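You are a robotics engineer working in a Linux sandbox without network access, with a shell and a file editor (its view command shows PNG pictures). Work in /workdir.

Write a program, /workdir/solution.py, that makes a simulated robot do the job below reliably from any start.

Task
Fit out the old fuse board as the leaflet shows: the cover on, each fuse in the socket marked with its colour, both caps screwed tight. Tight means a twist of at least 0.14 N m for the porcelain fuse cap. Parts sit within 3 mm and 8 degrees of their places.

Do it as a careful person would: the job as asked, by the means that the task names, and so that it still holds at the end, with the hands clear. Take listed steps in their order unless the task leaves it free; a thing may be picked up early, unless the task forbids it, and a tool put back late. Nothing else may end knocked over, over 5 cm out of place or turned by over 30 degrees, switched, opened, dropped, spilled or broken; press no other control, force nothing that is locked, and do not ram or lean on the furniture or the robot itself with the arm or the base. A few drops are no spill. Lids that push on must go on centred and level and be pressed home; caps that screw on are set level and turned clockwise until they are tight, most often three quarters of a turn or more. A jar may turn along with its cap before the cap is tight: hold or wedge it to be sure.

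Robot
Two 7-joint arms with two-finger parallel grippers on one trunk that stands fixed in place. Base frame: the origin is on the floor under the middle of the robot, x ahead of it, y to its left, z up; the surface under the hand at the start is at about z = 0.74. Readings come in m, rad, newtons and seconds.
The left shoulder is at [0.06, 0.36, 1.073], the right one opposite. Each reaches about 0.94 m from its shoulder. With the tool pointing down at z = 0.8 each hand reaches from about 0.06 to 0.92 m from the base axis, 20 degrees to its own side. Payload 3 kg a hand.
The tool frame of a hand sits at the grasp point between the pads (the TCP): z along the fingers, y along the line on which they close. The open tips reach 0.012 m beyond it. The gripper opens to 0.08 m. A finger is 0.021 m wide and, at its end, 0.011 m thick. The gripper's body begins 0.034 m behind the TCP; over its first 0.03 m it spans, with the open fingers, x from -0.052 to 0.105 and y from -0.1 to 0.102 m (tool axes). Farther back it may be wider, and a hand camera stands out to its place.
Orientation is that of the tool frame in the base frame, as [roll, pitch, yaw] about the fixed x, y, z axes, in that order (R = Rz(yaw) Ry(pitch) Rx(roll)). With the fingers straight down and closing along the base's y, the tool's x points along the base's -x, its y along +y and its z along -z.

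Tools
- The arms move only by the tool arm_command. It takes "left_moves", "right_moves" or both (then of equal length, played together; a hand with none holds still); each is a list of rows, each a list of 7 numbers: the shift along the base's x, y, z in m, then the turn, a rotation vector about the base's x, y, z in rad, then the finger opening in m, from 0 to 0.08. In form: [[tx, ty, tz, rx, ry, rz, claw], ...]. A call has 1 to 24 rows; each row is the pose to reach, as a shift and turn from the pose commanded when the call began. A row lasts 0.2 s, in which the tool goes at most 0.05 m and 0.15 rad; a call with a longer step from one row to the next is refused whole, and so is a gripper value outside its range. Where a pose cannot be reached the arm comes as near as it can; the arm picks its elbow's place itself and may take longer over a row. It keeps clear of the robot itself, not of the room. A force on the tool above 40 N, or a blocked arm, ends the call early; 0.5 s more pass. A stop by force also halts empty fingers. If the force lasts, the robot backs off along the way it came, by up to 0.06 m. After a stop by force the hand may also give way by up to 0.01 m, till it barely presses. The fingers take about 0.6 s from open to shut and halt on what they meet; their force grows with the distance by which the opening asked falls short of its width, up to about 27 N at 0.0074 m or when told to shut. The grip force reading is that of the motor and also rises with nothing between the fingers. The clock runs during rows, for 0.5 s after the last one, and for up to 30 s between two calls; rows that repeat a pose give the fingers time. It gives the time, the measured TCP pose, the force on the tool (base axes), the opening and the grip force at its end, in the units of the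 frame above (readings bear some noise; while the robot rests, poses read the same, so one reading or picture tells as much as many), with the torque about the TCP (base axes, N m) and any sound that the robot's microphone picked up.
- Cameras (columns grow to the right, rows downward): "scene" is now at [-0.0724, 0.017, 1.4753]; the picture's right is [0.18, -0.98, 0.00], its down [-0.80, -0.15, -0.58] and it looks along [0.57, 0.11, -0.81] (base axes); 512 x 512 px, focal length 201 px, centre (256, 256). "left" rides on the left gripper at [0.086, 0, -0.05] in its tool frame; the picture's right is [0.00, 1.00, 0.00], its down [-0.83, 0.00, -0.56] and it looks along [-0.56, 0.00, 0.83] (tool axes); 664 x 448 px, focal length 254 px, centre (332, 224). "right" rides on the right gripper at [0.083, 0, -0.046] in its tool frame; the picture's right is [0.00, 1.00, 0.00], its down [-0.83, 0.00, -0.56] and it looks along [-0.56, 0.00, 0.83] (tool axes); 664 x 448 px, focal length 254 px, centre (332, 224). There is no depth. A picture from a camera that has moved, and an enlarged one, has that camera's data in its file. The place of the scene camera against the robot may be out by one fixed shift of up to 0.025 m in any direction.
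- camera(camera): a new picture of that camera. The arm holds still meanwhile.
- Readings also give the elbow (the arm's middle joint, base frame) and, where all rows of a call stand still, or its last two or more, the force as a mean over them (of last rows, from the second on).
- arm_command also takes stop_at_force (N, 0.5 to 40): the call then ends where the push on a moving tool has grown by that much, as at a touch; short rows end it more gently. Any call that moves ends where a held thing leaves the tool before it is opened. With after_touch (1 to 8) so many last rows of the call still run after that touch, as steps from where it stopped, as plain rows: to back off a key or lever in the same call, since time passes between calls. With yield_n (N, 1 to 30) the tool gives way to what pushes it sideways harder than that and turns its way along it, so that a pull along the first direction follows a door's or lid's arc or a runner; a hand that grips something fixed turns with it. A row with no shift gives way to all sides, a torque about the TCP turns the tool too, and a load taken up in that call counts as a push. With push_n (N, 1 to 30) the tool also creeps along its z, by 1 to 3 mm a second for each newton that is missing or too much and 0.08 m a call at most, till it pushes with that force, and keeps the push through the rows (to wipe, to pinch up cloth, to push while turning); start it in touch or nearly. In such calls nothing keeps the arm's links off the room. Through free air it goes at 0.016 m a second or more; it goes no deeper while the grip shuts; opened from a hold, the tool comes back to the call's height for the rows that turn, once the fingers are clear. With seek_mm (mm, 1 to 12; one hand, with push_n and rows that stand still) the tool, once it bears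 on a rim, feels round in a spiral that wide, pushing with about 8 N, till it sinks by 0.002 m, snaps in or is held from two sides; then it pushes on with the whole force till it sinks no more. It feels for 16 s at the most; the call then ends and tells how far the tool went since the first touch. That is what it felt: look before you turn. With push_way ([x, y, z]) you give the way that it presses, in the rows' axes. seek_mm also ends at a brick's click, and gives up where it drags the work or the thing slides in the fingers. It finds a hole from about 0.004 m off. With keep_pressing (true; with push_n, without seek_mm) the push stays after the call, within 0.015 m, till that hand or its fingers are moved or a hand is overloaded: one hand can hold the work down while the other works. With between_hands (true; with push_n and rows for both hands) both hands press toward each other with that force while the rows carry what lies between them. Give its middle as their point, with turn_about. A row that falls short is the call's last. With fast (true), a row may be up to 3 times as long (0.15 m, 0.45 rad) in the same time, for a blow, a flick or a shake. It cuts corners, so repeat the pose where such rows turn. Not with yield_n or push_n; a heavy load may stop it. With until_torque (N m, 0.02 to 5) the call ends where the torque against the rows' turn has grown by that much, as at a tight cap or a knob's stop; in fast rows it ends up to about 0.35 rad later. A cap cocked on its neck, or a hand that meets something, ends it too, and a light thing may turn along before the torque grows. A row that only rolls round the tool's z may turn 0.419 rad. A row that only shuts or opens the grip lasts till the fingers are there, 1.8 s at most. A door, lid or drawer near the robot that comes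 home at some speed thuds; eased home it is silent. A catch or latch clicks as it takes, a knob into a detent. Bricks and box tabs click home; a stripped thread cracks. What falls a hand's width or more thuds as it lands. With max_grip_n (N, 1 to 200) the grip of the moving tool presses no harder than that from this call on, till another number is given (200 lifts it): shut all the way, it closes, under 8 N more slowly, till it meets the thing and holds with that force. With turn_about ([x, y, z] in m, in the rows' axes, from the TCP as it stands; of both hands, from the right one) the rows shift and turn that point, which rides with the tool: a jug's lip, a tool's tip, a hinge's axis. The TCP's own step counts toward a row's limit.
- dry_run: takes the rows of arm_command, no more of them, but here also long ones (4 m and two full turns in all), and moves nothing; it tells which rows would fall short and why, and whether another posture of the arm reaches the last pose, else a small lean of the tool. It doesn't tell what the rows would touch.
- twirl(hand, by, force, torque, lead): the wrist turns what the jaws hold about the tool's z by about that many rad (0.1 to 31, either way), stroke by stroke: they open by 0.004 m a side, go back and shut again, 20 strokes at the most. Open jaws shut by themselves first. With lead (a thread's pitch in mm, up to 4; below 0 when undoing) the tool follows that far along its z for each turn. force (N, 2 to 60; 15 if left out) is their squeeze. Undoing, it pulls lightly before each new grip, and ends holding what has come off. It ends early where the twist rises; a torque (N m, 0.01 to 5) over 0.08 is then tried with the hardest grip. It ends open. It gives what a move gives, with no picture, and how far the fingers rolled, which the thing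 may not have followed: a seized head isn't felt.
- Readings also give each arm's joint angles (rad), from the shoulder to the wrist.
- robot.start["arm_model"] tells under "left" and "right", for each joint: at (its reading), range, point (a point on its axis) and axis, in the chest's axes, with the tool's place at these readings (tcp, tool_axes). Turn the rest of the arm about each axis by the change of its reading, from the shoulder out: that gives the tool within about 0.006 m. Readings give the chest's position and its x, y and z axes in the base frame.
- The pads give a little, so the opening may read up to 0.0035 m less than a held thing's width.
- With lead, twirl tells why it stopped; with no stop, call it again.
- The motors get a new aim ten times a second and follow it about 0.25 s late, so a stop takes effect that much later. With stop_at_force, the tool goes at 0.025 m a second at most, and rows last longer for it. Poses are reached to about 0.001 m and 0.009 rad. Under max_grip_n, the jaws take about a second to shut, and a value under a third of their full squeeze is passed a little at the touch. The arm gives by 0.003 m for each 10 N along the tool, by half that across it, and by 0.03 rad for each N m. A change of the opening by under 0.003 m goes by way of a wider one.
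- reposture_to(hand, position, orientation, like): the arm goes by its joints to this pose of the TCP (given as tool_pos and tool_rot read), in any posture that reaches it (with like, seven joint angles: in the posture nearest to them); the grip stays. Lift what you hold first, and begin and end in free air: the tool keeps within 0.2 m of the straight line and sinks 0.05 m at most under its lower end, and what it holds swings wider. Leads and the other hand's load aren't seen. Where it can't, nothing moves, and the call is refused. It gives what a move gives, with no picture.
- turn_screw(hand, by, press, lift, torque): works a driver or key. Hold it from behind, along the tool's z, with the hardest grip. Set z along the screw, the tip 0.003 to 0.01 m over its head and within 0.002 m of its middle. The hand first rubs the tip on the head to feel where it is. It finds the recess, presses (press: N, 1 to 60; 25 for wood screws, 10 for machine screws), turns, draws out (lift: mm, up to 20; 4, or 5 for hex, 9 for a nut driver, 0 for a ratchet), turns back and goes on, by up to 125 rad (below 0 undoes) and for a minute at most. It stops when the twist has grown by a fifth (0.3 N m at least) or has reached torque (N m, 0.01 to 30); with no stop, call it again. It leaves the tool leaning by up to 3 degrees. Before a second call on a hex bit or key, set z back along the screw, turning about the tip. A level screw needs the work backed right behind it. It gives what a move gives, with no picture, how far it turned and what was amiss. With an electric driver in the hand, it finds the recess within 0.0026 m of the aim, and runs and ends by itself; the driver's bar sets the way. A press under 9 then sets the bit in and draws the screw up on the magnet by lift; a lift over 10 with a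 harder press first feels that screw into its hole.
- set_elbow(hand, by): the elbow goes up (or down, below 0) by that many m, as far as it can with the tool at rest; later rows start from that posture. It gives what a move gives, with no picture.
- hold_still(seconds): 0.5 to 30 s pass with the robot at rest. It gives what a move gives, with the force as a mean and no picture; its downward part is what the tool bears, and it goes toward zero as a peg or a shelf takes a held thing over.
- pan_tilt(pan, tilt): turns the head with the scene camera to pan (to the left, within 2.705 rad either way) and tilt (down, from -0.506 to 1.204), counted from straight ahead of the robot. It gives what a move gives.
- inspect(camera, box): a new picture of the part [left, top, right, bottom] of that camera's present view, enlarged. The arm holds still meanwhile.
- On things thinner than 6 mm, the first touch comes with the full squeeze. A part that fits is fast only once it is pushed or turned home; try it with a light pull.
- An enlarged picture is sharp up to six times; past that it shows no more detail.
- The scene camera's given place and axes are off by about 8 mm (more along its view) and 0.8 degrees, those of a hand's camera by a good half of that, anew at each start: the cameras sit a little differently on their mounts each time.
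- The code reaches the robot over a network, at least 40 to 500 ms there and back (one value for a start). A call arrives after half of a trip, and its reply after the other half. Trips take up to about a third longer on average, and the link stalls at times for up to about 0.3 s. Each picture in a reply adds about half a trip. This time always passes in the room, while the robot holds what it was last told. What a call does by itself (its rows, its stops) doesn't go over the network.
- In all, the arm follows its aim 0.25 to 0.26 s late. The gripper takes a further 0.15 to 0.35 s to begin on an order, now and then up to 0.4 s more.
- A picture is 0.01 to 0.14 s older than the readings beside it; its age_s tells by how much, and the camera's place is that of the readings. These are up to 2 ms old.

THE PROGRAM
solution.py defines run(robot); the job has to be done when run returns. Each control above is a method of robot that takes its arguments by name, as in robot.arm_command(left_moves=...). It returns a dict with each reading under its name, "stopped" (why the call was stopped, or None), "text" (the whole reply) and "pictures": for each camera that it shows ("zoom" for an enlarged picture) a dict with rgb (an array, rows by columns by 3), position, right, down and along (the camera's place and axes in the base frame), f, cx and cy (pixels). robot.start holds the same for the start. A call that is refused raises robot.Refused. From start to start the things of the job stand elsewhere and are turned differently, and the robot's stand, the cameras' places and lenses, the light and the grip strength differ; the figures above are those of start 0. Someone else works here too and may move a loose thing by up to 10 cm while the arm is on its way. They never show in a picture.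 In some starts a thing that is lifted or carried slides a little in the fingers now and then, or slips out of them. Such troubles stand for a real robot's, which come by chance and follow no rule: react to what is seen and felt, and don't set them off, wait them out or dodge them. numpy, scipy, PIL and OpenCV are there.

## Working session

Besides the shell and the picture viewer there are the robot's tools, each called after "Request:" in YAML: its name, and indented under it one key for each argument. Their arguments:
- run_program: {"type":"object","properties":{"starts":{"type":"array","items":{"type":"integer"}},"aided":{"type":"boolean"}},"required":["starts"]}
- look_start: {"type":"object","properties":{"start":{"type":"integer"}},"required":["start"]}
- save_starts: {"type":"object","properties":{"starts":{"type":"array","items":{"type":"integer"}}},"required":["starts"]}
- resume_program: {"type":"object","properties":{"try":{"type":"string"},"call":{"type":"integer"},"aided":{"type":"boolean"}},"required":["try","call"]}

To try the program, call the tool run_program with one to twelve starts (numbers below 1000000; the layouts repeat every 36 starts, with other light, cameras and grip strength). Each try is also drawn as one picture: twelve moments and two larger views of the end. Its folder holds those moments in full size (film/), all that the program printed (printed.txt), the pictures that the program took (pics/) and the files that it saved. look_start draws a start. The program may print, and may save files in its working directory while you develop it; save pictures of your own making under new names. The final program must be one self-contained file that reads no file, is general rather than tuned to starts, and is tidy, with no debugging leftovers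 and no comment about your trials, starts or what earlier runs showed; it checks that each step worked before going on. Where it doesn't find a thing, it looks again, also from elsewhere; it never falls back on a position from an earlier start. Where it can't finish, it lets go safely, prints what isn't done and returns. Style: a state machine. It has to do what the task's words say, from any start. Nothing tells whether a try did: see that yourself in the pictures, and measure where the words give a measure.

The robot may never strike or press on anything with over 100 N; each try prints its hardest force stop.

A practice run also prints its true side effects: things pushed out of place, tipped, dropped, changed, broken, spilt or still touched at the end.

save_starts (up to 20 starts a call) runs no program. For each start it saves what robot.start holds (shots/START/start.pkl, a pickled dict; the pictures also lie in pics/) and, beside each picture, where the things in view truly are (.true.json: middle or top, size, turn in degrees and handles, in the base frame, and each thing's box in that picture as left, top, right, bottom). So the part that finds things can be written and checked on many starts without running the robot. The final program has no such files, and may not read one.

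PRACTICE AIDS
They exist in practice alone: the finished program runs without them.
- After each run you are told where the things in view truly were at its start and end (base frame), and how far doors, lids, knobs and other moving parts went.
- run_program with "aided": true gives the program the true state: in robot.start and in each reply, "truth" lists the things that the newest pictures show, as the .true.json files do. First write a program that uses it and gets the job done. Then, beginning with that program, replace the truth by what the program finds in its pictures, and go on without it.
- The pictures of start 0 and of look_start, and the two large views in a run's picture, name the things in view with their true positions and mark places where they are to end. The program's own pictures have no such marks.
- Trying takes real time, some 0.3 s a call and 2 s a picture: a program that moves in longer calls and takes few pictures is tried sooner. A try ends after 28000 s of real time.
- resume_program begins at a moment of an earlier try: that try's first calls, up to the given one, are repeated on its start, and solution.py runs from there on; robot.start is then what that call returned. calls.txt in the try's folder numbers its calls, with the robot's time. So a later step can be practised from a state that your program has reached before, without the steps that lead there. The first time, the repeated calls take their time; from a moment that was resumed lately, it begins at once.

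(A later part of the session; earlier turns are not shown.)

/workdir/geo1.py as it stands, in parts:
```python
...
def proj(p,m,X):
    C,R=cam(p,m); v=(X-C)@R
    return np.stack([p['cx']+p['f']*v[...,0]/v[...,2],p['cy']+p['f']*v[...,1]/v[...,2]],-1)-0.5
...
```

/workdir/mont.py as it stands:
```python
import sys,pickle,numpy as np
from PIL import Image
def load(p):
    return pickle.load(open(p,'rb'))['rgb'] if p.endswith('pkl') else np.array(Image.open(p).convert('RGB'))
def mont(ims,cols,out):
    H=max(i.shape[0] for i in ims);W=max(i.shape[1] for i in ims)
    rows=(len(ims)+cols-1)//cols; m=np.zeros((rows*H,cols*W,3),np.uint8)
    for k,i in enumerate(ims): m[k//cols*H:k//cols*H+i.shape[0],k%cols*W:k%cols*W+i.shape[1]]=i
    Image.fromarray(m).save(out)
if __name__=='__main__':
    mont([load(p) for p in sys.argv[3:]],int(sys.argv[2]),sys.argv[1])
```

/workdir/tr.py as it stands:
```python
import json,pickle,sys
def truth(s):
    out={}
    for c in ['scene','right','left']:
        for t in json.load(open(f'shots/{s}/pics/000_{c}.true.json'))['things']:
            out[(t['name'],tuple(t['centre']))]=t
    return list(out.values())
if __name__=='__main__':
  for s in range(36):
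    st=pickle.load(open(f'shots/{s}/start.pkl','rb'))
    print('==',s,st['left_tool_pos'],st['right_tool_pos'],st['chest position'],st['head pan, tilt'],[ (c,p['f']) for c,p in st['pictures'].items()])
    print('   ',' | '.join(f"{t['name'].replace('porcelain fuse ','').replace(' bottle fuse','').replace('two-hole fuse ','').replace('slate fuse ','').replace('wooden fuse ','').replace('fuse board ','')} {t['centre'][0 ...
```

View /workdir/shots/0/pics/000_right.png

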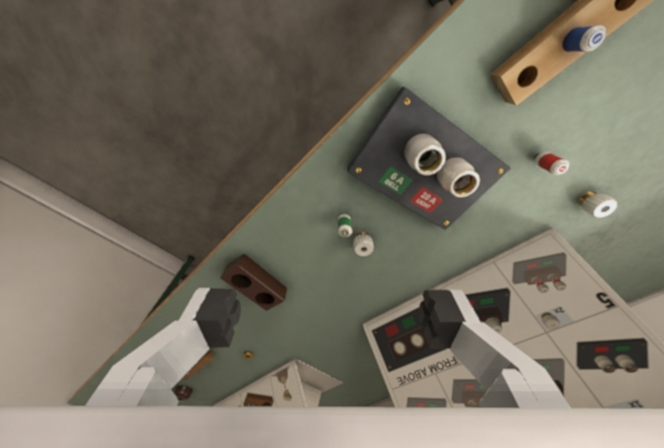

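View /workdir/shots/0/pics/000_scene.png

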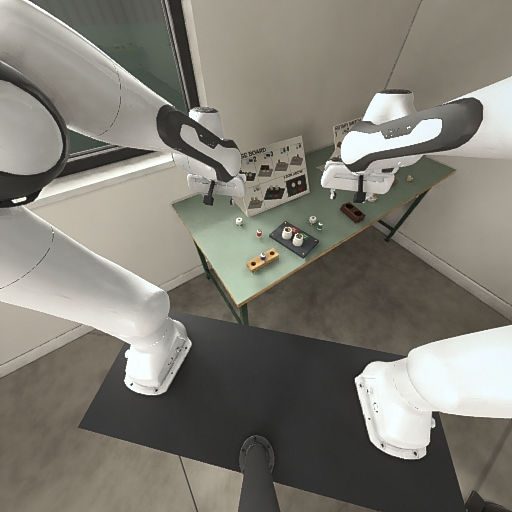

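```bash
cd /workdir && cat > lay.py <<'E'
import pickle,numpy as np
from tr import truth
for s in range(36):
    st=pickle.load(open(f'shots/{s}/start.pkl','rb'))
    T=truth(s)
    b=[t for t in T if t['name']=='slate fuse board'][0]
    c=np.array(b['centre'][:2]); y=np.radians(b['yaw']); R=np.array([[np.cos(y),np.sin(y)],[-np.sin(y),np.cos(y)]])
    sh={'two-hole fuse cover':'cov','red bottle fuse':'R','green bottle fuse':'G','porcelain fuse cap':'cap','wooden fuse stand':'st'}
    print(s,'B %.2f,%.2f y%d'%(*c,b['yaw']),'|',' '.join('%s %.2f,%.2f'%(sh.get(t['name'],t['name'][:12]),*t['centre'][:2])+(' y%d'%t['yaw'] if t['name'] in('two-hole fuse cover',) else '') for t in sorted(T,key=lambda t:t['name']) if t['name'] in sh), '|', set(t['name'] for t in T)-set(sh)-{'slate fuse board','blue bottle fuse'} or '')
E
python3 lay.py
```

```text
0 B 0.60,-0.04 y59 | G 0.69,-0.15 cap 0.66,0.24 cap 0.74,-0.12 R 0.59,0.13 cov 0.84,-0.33 y37 st 0.45,0.09 | 
1 B 0.64,-0.02 y-83 | G 0.58,0.14 cap 0.43,0.00 cap 0.75,0.07 R 0.51,0.10 cov 0.81,-0.17 y-44 st 0.45,0.09 | {'fuse board leaflet'}
2 B 0.34,-0.45 y-64 | G 0.48,-0.45 cap 0.45,-0.27 cap 0.52,-0.60 R 0.41,-0.20 cov 0.36,-0.68 y-167 st 0.33,-0.20 | {'fuse board leaflet'}
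3 B 0.57,-0.16 y143 | G 0.40,-0.14 cap 0.62,0.16 cap 0.40,-0.23 R 0.51,0.04 cov 0.53,-0.35 y-40 st 0.48,0.14 | {'fuse board leaflet', 'porcelain switch insert'}
4 B 0.68,-0.05 y16 | G 0.51,0.18 cap 0.59,0.19 cap 0.88,-0.09 R 0.68,0.18 cov 0.81,-0.21 y130 st 0.52,0.09 | 
5 B 0.65,-0.14 y-22 | G 0.42,0.10 cap 0.63,0.06 cap 0.74,-0.02 R 0.62,0.13 cov 0.92,-0.28 y40 st 0.48,-0.02 | 
6 B 0.71,-0.11 y-66 | G 0.53,0.14 cap 0.49,-0.04 cap 0.82,0.01 R 0.71,0.14 cov 0.81,-0.32 y45 st 0.52,0.02 | {'fuse board leaflet'}
7 B 0.72,-0.12 y-103 | G 0.57,0.09 cap 0.66,0.08 cap 0.92,-0.26 R 0.66,-0.28 cov 0.82,-0.36 y-81 st 0.48,-0.02 | {'fuse board leaflet'}
8 B 0.46,-0.17 y89 | G 0.33,-0.07 cap 0.52,0.13 cap 0.51,-0.33 R 0.45,0.02 cov 0.45,-0.46 y-81 st 0.38,0.04 | {'fuse board leaflet'}
9 B 0.72,-0.12 y-40 | G 0.65,-0.20 cap 0.53,0.02 cap 0.68,-0.27 R 0.62,0.02 cov 0.89,-0.26 y-89 st 0.48,-0.02 | {'fuse board leaflet'}
10 B 0.44,-0.63 y-94 | G 0.34,-0.39 cap 0.42,-0.27 cap 0.44,-0.48 R 0.25,-0.34 cov 0.30,-0.55 y-117 st 0.33,-0.20 | {'fuse board leaflet'}
11 B 0.45,-0.16 y-96 | G 0.50,0.00 cap 0.51,0.13 cap 0.57,-0.24 R 0.54,0.00 cov 0.41,-0.42 y-75 st 0.38,0.04 | {'fuse board leaflet'}
12 B 0.52,-0.08 y-176 | G 0.46,0.03 cap 0.66,-0.15 cap 0.49,-0.22 R 0.40,0.20 cov 0.50,-0.33 y100 st 0.48,0.14 | {'fuse board leaflet'}
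13 B 0.73,-0.08 y-129 | G 0.80,-0.18 cap 0.65,0.09 cap 0.72,-0.26 R 0.45,0.12 cov 0.83,-0.30 y-38 st 0.52,0.02 | 
14 B 0.37,-0.11 y-82 | G 0.45,0.23 cap 0.52,-0.01 cap 0.59,-0.08 R 0.47,0.13 cov 0.37,-0.42 y-162 st 0.38,0.14 | {'fuse board leaflet'}
15 B 0.66,-0.05 y75 | G 0.49,0.13 cap 0.53,0.16 cap 0.68,-0.27 R 0.25,0.11 cov 0.91,-0.12 y-131 st 0.41,0.05 | {'fuse board leaflet'}
16 B 0.43,-0.48 y-81 | G 0.43,-0.33 cap 0.41,-0.28 cap 0.45,-0.66 R 0.35,-0.05 cov 0.29,-0.61 y-102 st 0.33,-0.20 | {'fuse board leaflet'}
17 B 0.54,-0.18 y36 | G 0.47,0.10 cap 0.44,0.05 cap 0.36,-0.12 R 0.54,0.18 cov 0.58,0.04 y85 st 0.43,0.29 | {'fuse board leaflet', 'knurled brass ring', 'porcelain switch insert'}
18 B 0.69,-0.07 y-44 | G 0.82,-0.02 cap 0.55,0.11 cap 0.59,0.06 R 0.52,-0.06 cov 0.93,-0.18 y100 st 0.48,0.05 | {'fuse board leaflet'}
19 B 0.73,-0.15 y-165 | G 0.65,-0.03 cap 0.63,0.03 cap 0.81,-0.35 R 0.59,-0.09 cov 0.89,-0.26 y71 st 0.48,-0.02 | {'fuse board leaflet'}
20 B 0.65,-0.02 y161 | G 0.52,0.32 cap 0.51,0.07 cap 0.73,0.12 R 0.40,0.04 cov 0.90,-0.12 y134 st 0.41,0.12 | {'fuse board leaflet'}
21 B 0.67,-0.04 y44 | G 0.61,0.15 cap 0.52,0.18 cap 0.82,0.02 R 0.42,0.02 cov 0.82,-0.18 y148 st 0.45,0.09 | 
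22 B 0.64,-0.05 y130 | G 0.44,-0.06 cap 0.58,0.11 cap 0.81,-0.06 R 0.53,0.08 cov 0.79,-0.23 y-13 st 0.41,0.05 | {'fuse board leaflet'}
23 B 0.46,-0.02 y-177 | G 0.57,0.11 cap 0.37,-0.13 cap 0.45,-0.20 R 0.51,0.18 cov 0.55,-0.23 y172 st 0.38,0.14 | {'fuse board leaflet'}
24 B 0.70,-0.02 y-159 | G 0.57,0.14 cap 0.51,0.17 cap 0.78,-0.22 R 0.47,-0.01 cov 0.59,-0.17 y-44 st 0.45,0.09 | {'fuse board leaflet'}
25 B 0.55,-0.16 y-96 | G 0.45,-0.23 cap 0.69,0.04 cap 0.72,-0.27 R 0.47,0.13 cov 0.71,-0.13 y-92 st 0.53,0.10 | {'fuse board leaflet'}
26 B 0.58,-0.06 y-41 | G 0.35,0.03 cap 0.59,0.09 cap 0.65,-0.21 R 0.45,0.16 cov 0.71,-0.31 y-65 st 0.41,0.05 | {'fuse board leaflet'}
27 B 0.64,-0.06 y-67 | G 0.61,0.14 cap 0.47,0.14 cap 0.70,0.07 R 0.55,-0.17 cov 0.85,-0.15 y-109 st 0.41,0.05 | {'fuse board leaflet'}
28 B 0.74,-0.12 y41 | G 0.58,-0.14 cap 0.59,0.08 cap 0.78,-0.29 R 0.40,0.04 cov 0.88,-0.31 y57 st 0.52,-0.05 | {'fuse board leaflet'}
29 B 0.68,-0.12 y-47 | G 0.79,-0.02 cap 0.59,-0.19 cap 0.63,-0.24 R 0.50,-0.13 cov 0.85,-0.26 y51 st 0.48,-0.02 | 
30 B 0.61,-0.07 y-48 | G 0.52,-0.15 cap 0.69,0.06 cap 0.75,-0.27 R 0.49,-0.10 cov 0.84,-0.21 y25 st 0.41,0.05 | {'fuse board leaflet'}
31 B 0.78,-0.13 y-145 | G 0.36,0.28 cap 0.39,0.05 cap 0.57,0.08 R 0.59,0.17 cov 0.54,-0.03 y172 st 0.41,0.12 | {'fuse board leaflet'}
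32 B 0.62,-0.10 y-81 | G 0.78,-0.05 cap 0.52,0.07 cap 0.84,-0.15 R 0.46,0.12 cov 0.78,-0.32 y-104 st 0.45,0.02 | {'fuse board leaflet'}
33 B 0.73,-0.13 y148 | G 0.41,0.12 cap 0.62,0.12 cap 0.79,0.02 R 0.66,0.07 cov 0.85,-0.30 y-158 st 0.52,0.02 | 
34 B 0.67,-0.09 y40 | G 0.56,0.00 cap 0.59,-0.23 cap 0.91,-0.15 R 0.36,0.08 cov 0.82,-0.29 y55 st 0.45,0.02 | {'fuse board leaflet'}
35 B 0.64,-0.06 y140 | G 0.81,-0.07 cap 0.39,0.17 cap 0.63,-0.25 R 0.56,-0.16 cov 0.74,-0.21 y-152 st 0.41,0.05 | {'fuse board leaflet'}
```

```bash
cd /workdir && python3 mont.py /tmp/m.png 3 shots/1/pics/000_right.png shots/2/pics/000_right.png shots/4/pics/000_right.png shots/1/pics/000_left.png shots/2/pics/000_left.png shots/4/pics/000_left.png shots/1/pics/000_scene.png shots/2/pics/000_scene.png shots/4/pics/000_scene.png
```

```text
(no output)
```

View /tmp/m.png

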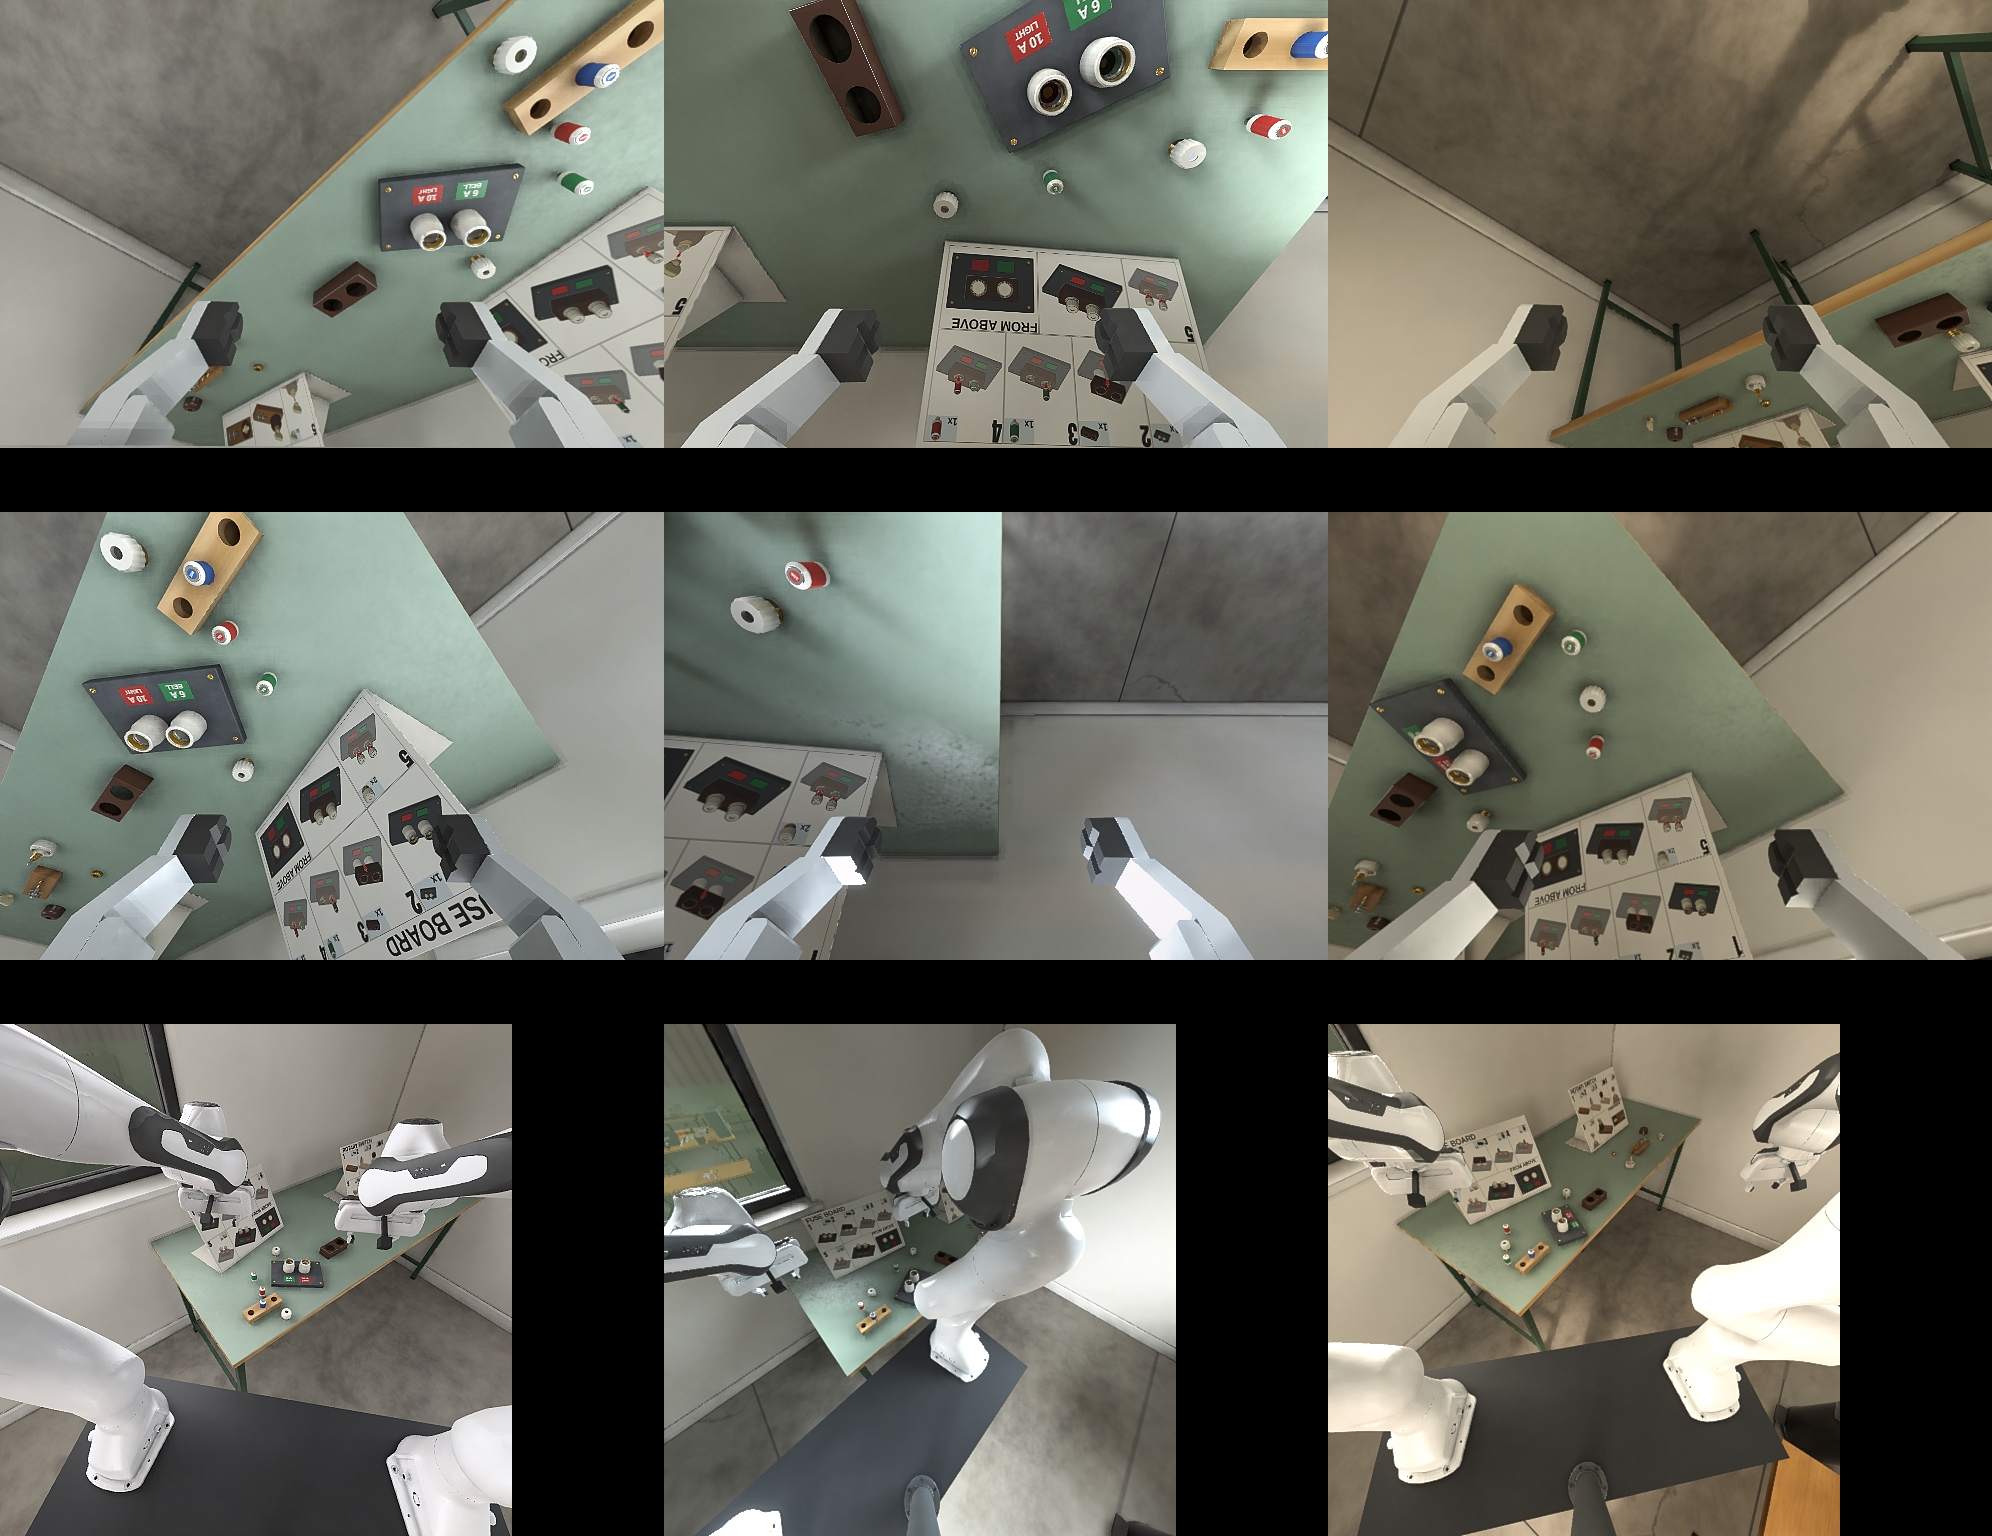

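```bash
cd /workdir && ls runs/005_start17 runs/008_start17 runs/010_start17 | tr '\n' ' '; python3 mont.py /tmp/m.png 3 runs/005_start17/green_az.pkl runs/005_start17/cap_az.pkl runs/005_start17/cov_az.pkl runs/008_start17/g2.pkl runs/008_start17/g3.pkl runs/008_start17/c4.pkl runs/010_start17/k2.pkl runs/010_start17/k3.pkl runs/006_start17/b1z.pkl
```

```text
runs/005_start17: b_a.pkl b_az.pkl b_b.pkl b_bz.pkl b_c.pkl b_cz.pkl calls.txt cap_a.pkl cap_az.pkl cap_b.pkl cap_bz.pkl cov_a.pkl cov_az.pkl film film.png fing.pkl fingz.pkl green_a.pkl green_az.pkl green_b.pkl green_bz.pkl pics printed.txt solution.py  runs/008_start17: c0.pkl c0z.pkl c1.pkl c2.pkl c3.pkl c4.pkl c5.pkl c6.pkl c7.pkl c7z.pkl calls.txt film film.png g0.pkl g0z.pkl g1.pkl g1z.pkl g2.pkl g2z.pkl g3.pkl g3z.pkl g4.pkl g4z.pkl g5.pkl g5z.pkl pics printed.txt r0.pkl r0z.pkl r1.pkl r1z.pkl r2.pkl r2z.pkl r3.pkl r3z.pkl r4.pkl r4z.pkl r5.pkl r5z.pkl solution.py  runs/010_start17: calls.txt film film.png k0.pkl k0z.pkl k1.pkl k1z.pkl k2.pkl k2z.pkl k3.pkl k3z.pkl k4.pkl k4z.pkl k5.pkl k5z.pkl pics printed.txt r5.pkl r5z.pkl solution.py 
```

View /tmp/m.png

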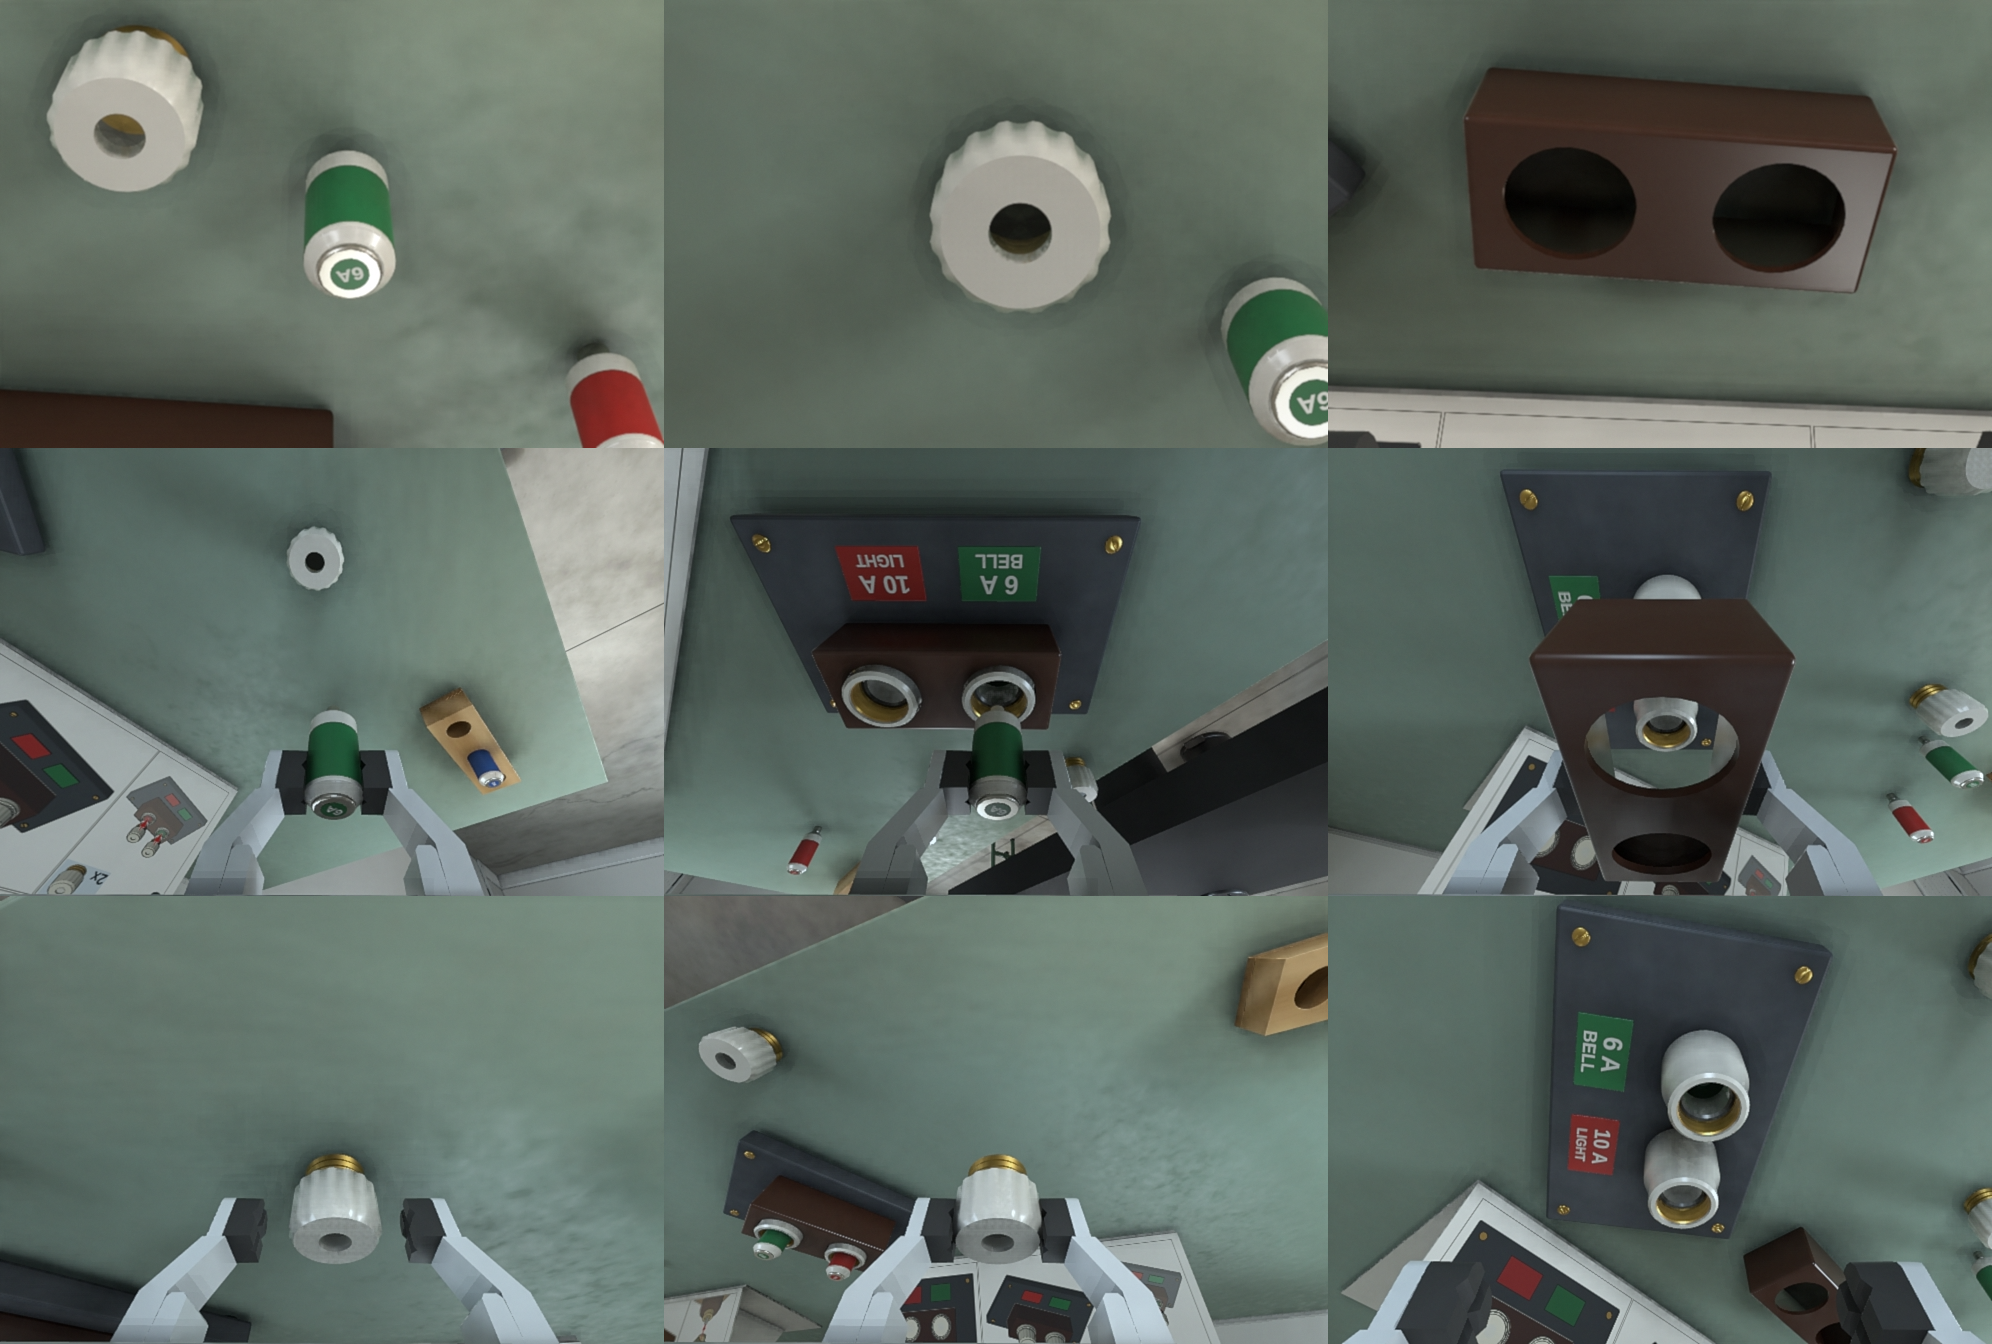

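```bash
cd /workdir && cat > stat0.py <<'E'
import pickle,numpy as np,cv2,json
from tr import truth
from geo1 import proj
np.set_printoptions(precision=2,suppress=True,linewidth=200)
rows=[]
for s in range(36):
    st=pickle.load(open(f'shots/{s}/start.pkl','rb'))
    T=truth(s)
    for c in('right','left'):
        p=st['pictures'][c]; im=p['rgb'].astype(float)
        pts=np.array([np.array(t['centre'])*[1,1,0]+[0.045*np.cos(a),0.045*np.sin(a),0.74] for t in T if 'bottle' in t['name'] or 'cap' in t['name'] for a in np.linspace(0,6.28,20)])
        uv=proj(p,np.zeros(6),pts).round().astype(int); ok=(uv[:,0]>=0)&(uv[:,0]<664)&(uv[:,1]>=0)&(uv[:,1]<280)
        if ok.sum()<20: continue
        px=im[uv[ok,1],uv[ok,0]]; ab=np.log((px[:,[0,2]]+1)/(px[:,[1]]+1))
        # finger white
        fw=im[385:400,120:150].reshape(-1,3); 
        rows.append(np.r_[np.median(px,0),np.median(ab,0),np.percentile(ab,75,0)-np.percentile(ab,25,0)])
        if s<12: print(s,c,rows[-1])
rows=np.array(rows); print(rows.min(0),rows.max(0),np.median(rows,0))
E
python3 stat0.py
```

```text
0 right [129.5  131.   106.    -0.04  -0.17   0.02   0.05]
0 left [127.5  120.    95.     0.03  -0.22   0.05   0.02]
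1 right [152.5  163.5  148.5   -0.11  -0.09   0.12   0.05]
1 left [133.5  151.   133.    -0.14  -0.08   0.02   0.02]
2 right [117.5  131.5  116.5   -0.11  -0.12   0.03   0.04]
2 left [106.   120.5  111.    -0.13  -0.06   0.02   0.03]
3 right [201.   222.   181.    -0.09  -0.14   0.01   0.01]
3 left [170.   181.   154.    -0.08  -0.14   0.02   0.04]
4 left [102.   107.    85.    -0.06  -0.23   0.02   0.02]
5 right [184.   191.5  159.5   -0.05  -0.17   0.01   0.02]
5 left [151.5  170.   150.5   -0.11  -0.12   0.01   0.02]
6 right [91.5  84.   69.5   0.02 -0.18  0.12  0.06]
6 left [104.   101.5   77.5   -0.02  -0.17   0.07   0.03]
7 right [121.5  128.   111.5   -0.06  -0.13   0.02   0.04]
7 left [110.5  113.    94.    -0.02  -0.18   0.02   0.01]
8 right [123.   136.   119.    -0.09  -0.12   0.01   0.03]
8 left [110.   125.5  112.    -0.12  -0.1    0.01   0.01]
9 right [134.   151.   142.    -0.14  -0.05   0.03   0.02]
9 left [126.   138.5  125.    -0.1   -0.07   0.02   0.03]
10 right [109.   112.5   93.    -0.04  -0.17   0.04   0.03]
10 left [92.5  96.5  79.5  -0.05 -0.2   0.04  0.03]
11 right [101.   106.5   87.5   -0.06  -0.19   0.01   0.03]
11 left [148.   145.   128.5   -0.07  -0.13   0.02   0.03]
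[78.5  84.   69.   -0.19 -0.23  0.01  0.  ] [202.   222.   193.     0.03  -0.05   0.16   0.07] [115.75 125.25 106.5   -0.08  -0.14   0.02   0.02]
```

```bash
cd /workdir && cat > stat1.py <<'E'
import pickle,numpy as np,cv2,sys
from mont import mont
ims=[]
for s,c in [(0,'left'),(6,'left'),(3,'right'),(9,'right')]:
    p=pickle.load(open(f'shots/{s}/start.pkl','rb'))['pictures'][c]
    im=cv2.GaussianBlur(p['rgb'].astype(np.float32),(0,0),0.8); L=np.log(im+8)
    gr=L[...,1]-(L[...,0]+L[...,2])/2; wa=(L[...,0]-L[...,2])/2
    ims+=[p['rgb'],cv2.applyColorMap(np.clip((gr+0.15)/0.4*255,0,255).astype(np.uint8),cv2.COLORMAP_TURBO)[...,::-1],cv2.applyColorMap(np.clip((wa+0.2)/0.6*255,0,255).astype(np.uint8),cv2.COLORMAP_TURBO)[...,::-1]]
mont(ims,3,'/tmp/m.png')
E
python3 stat1.py
```

```text
(no output)
```

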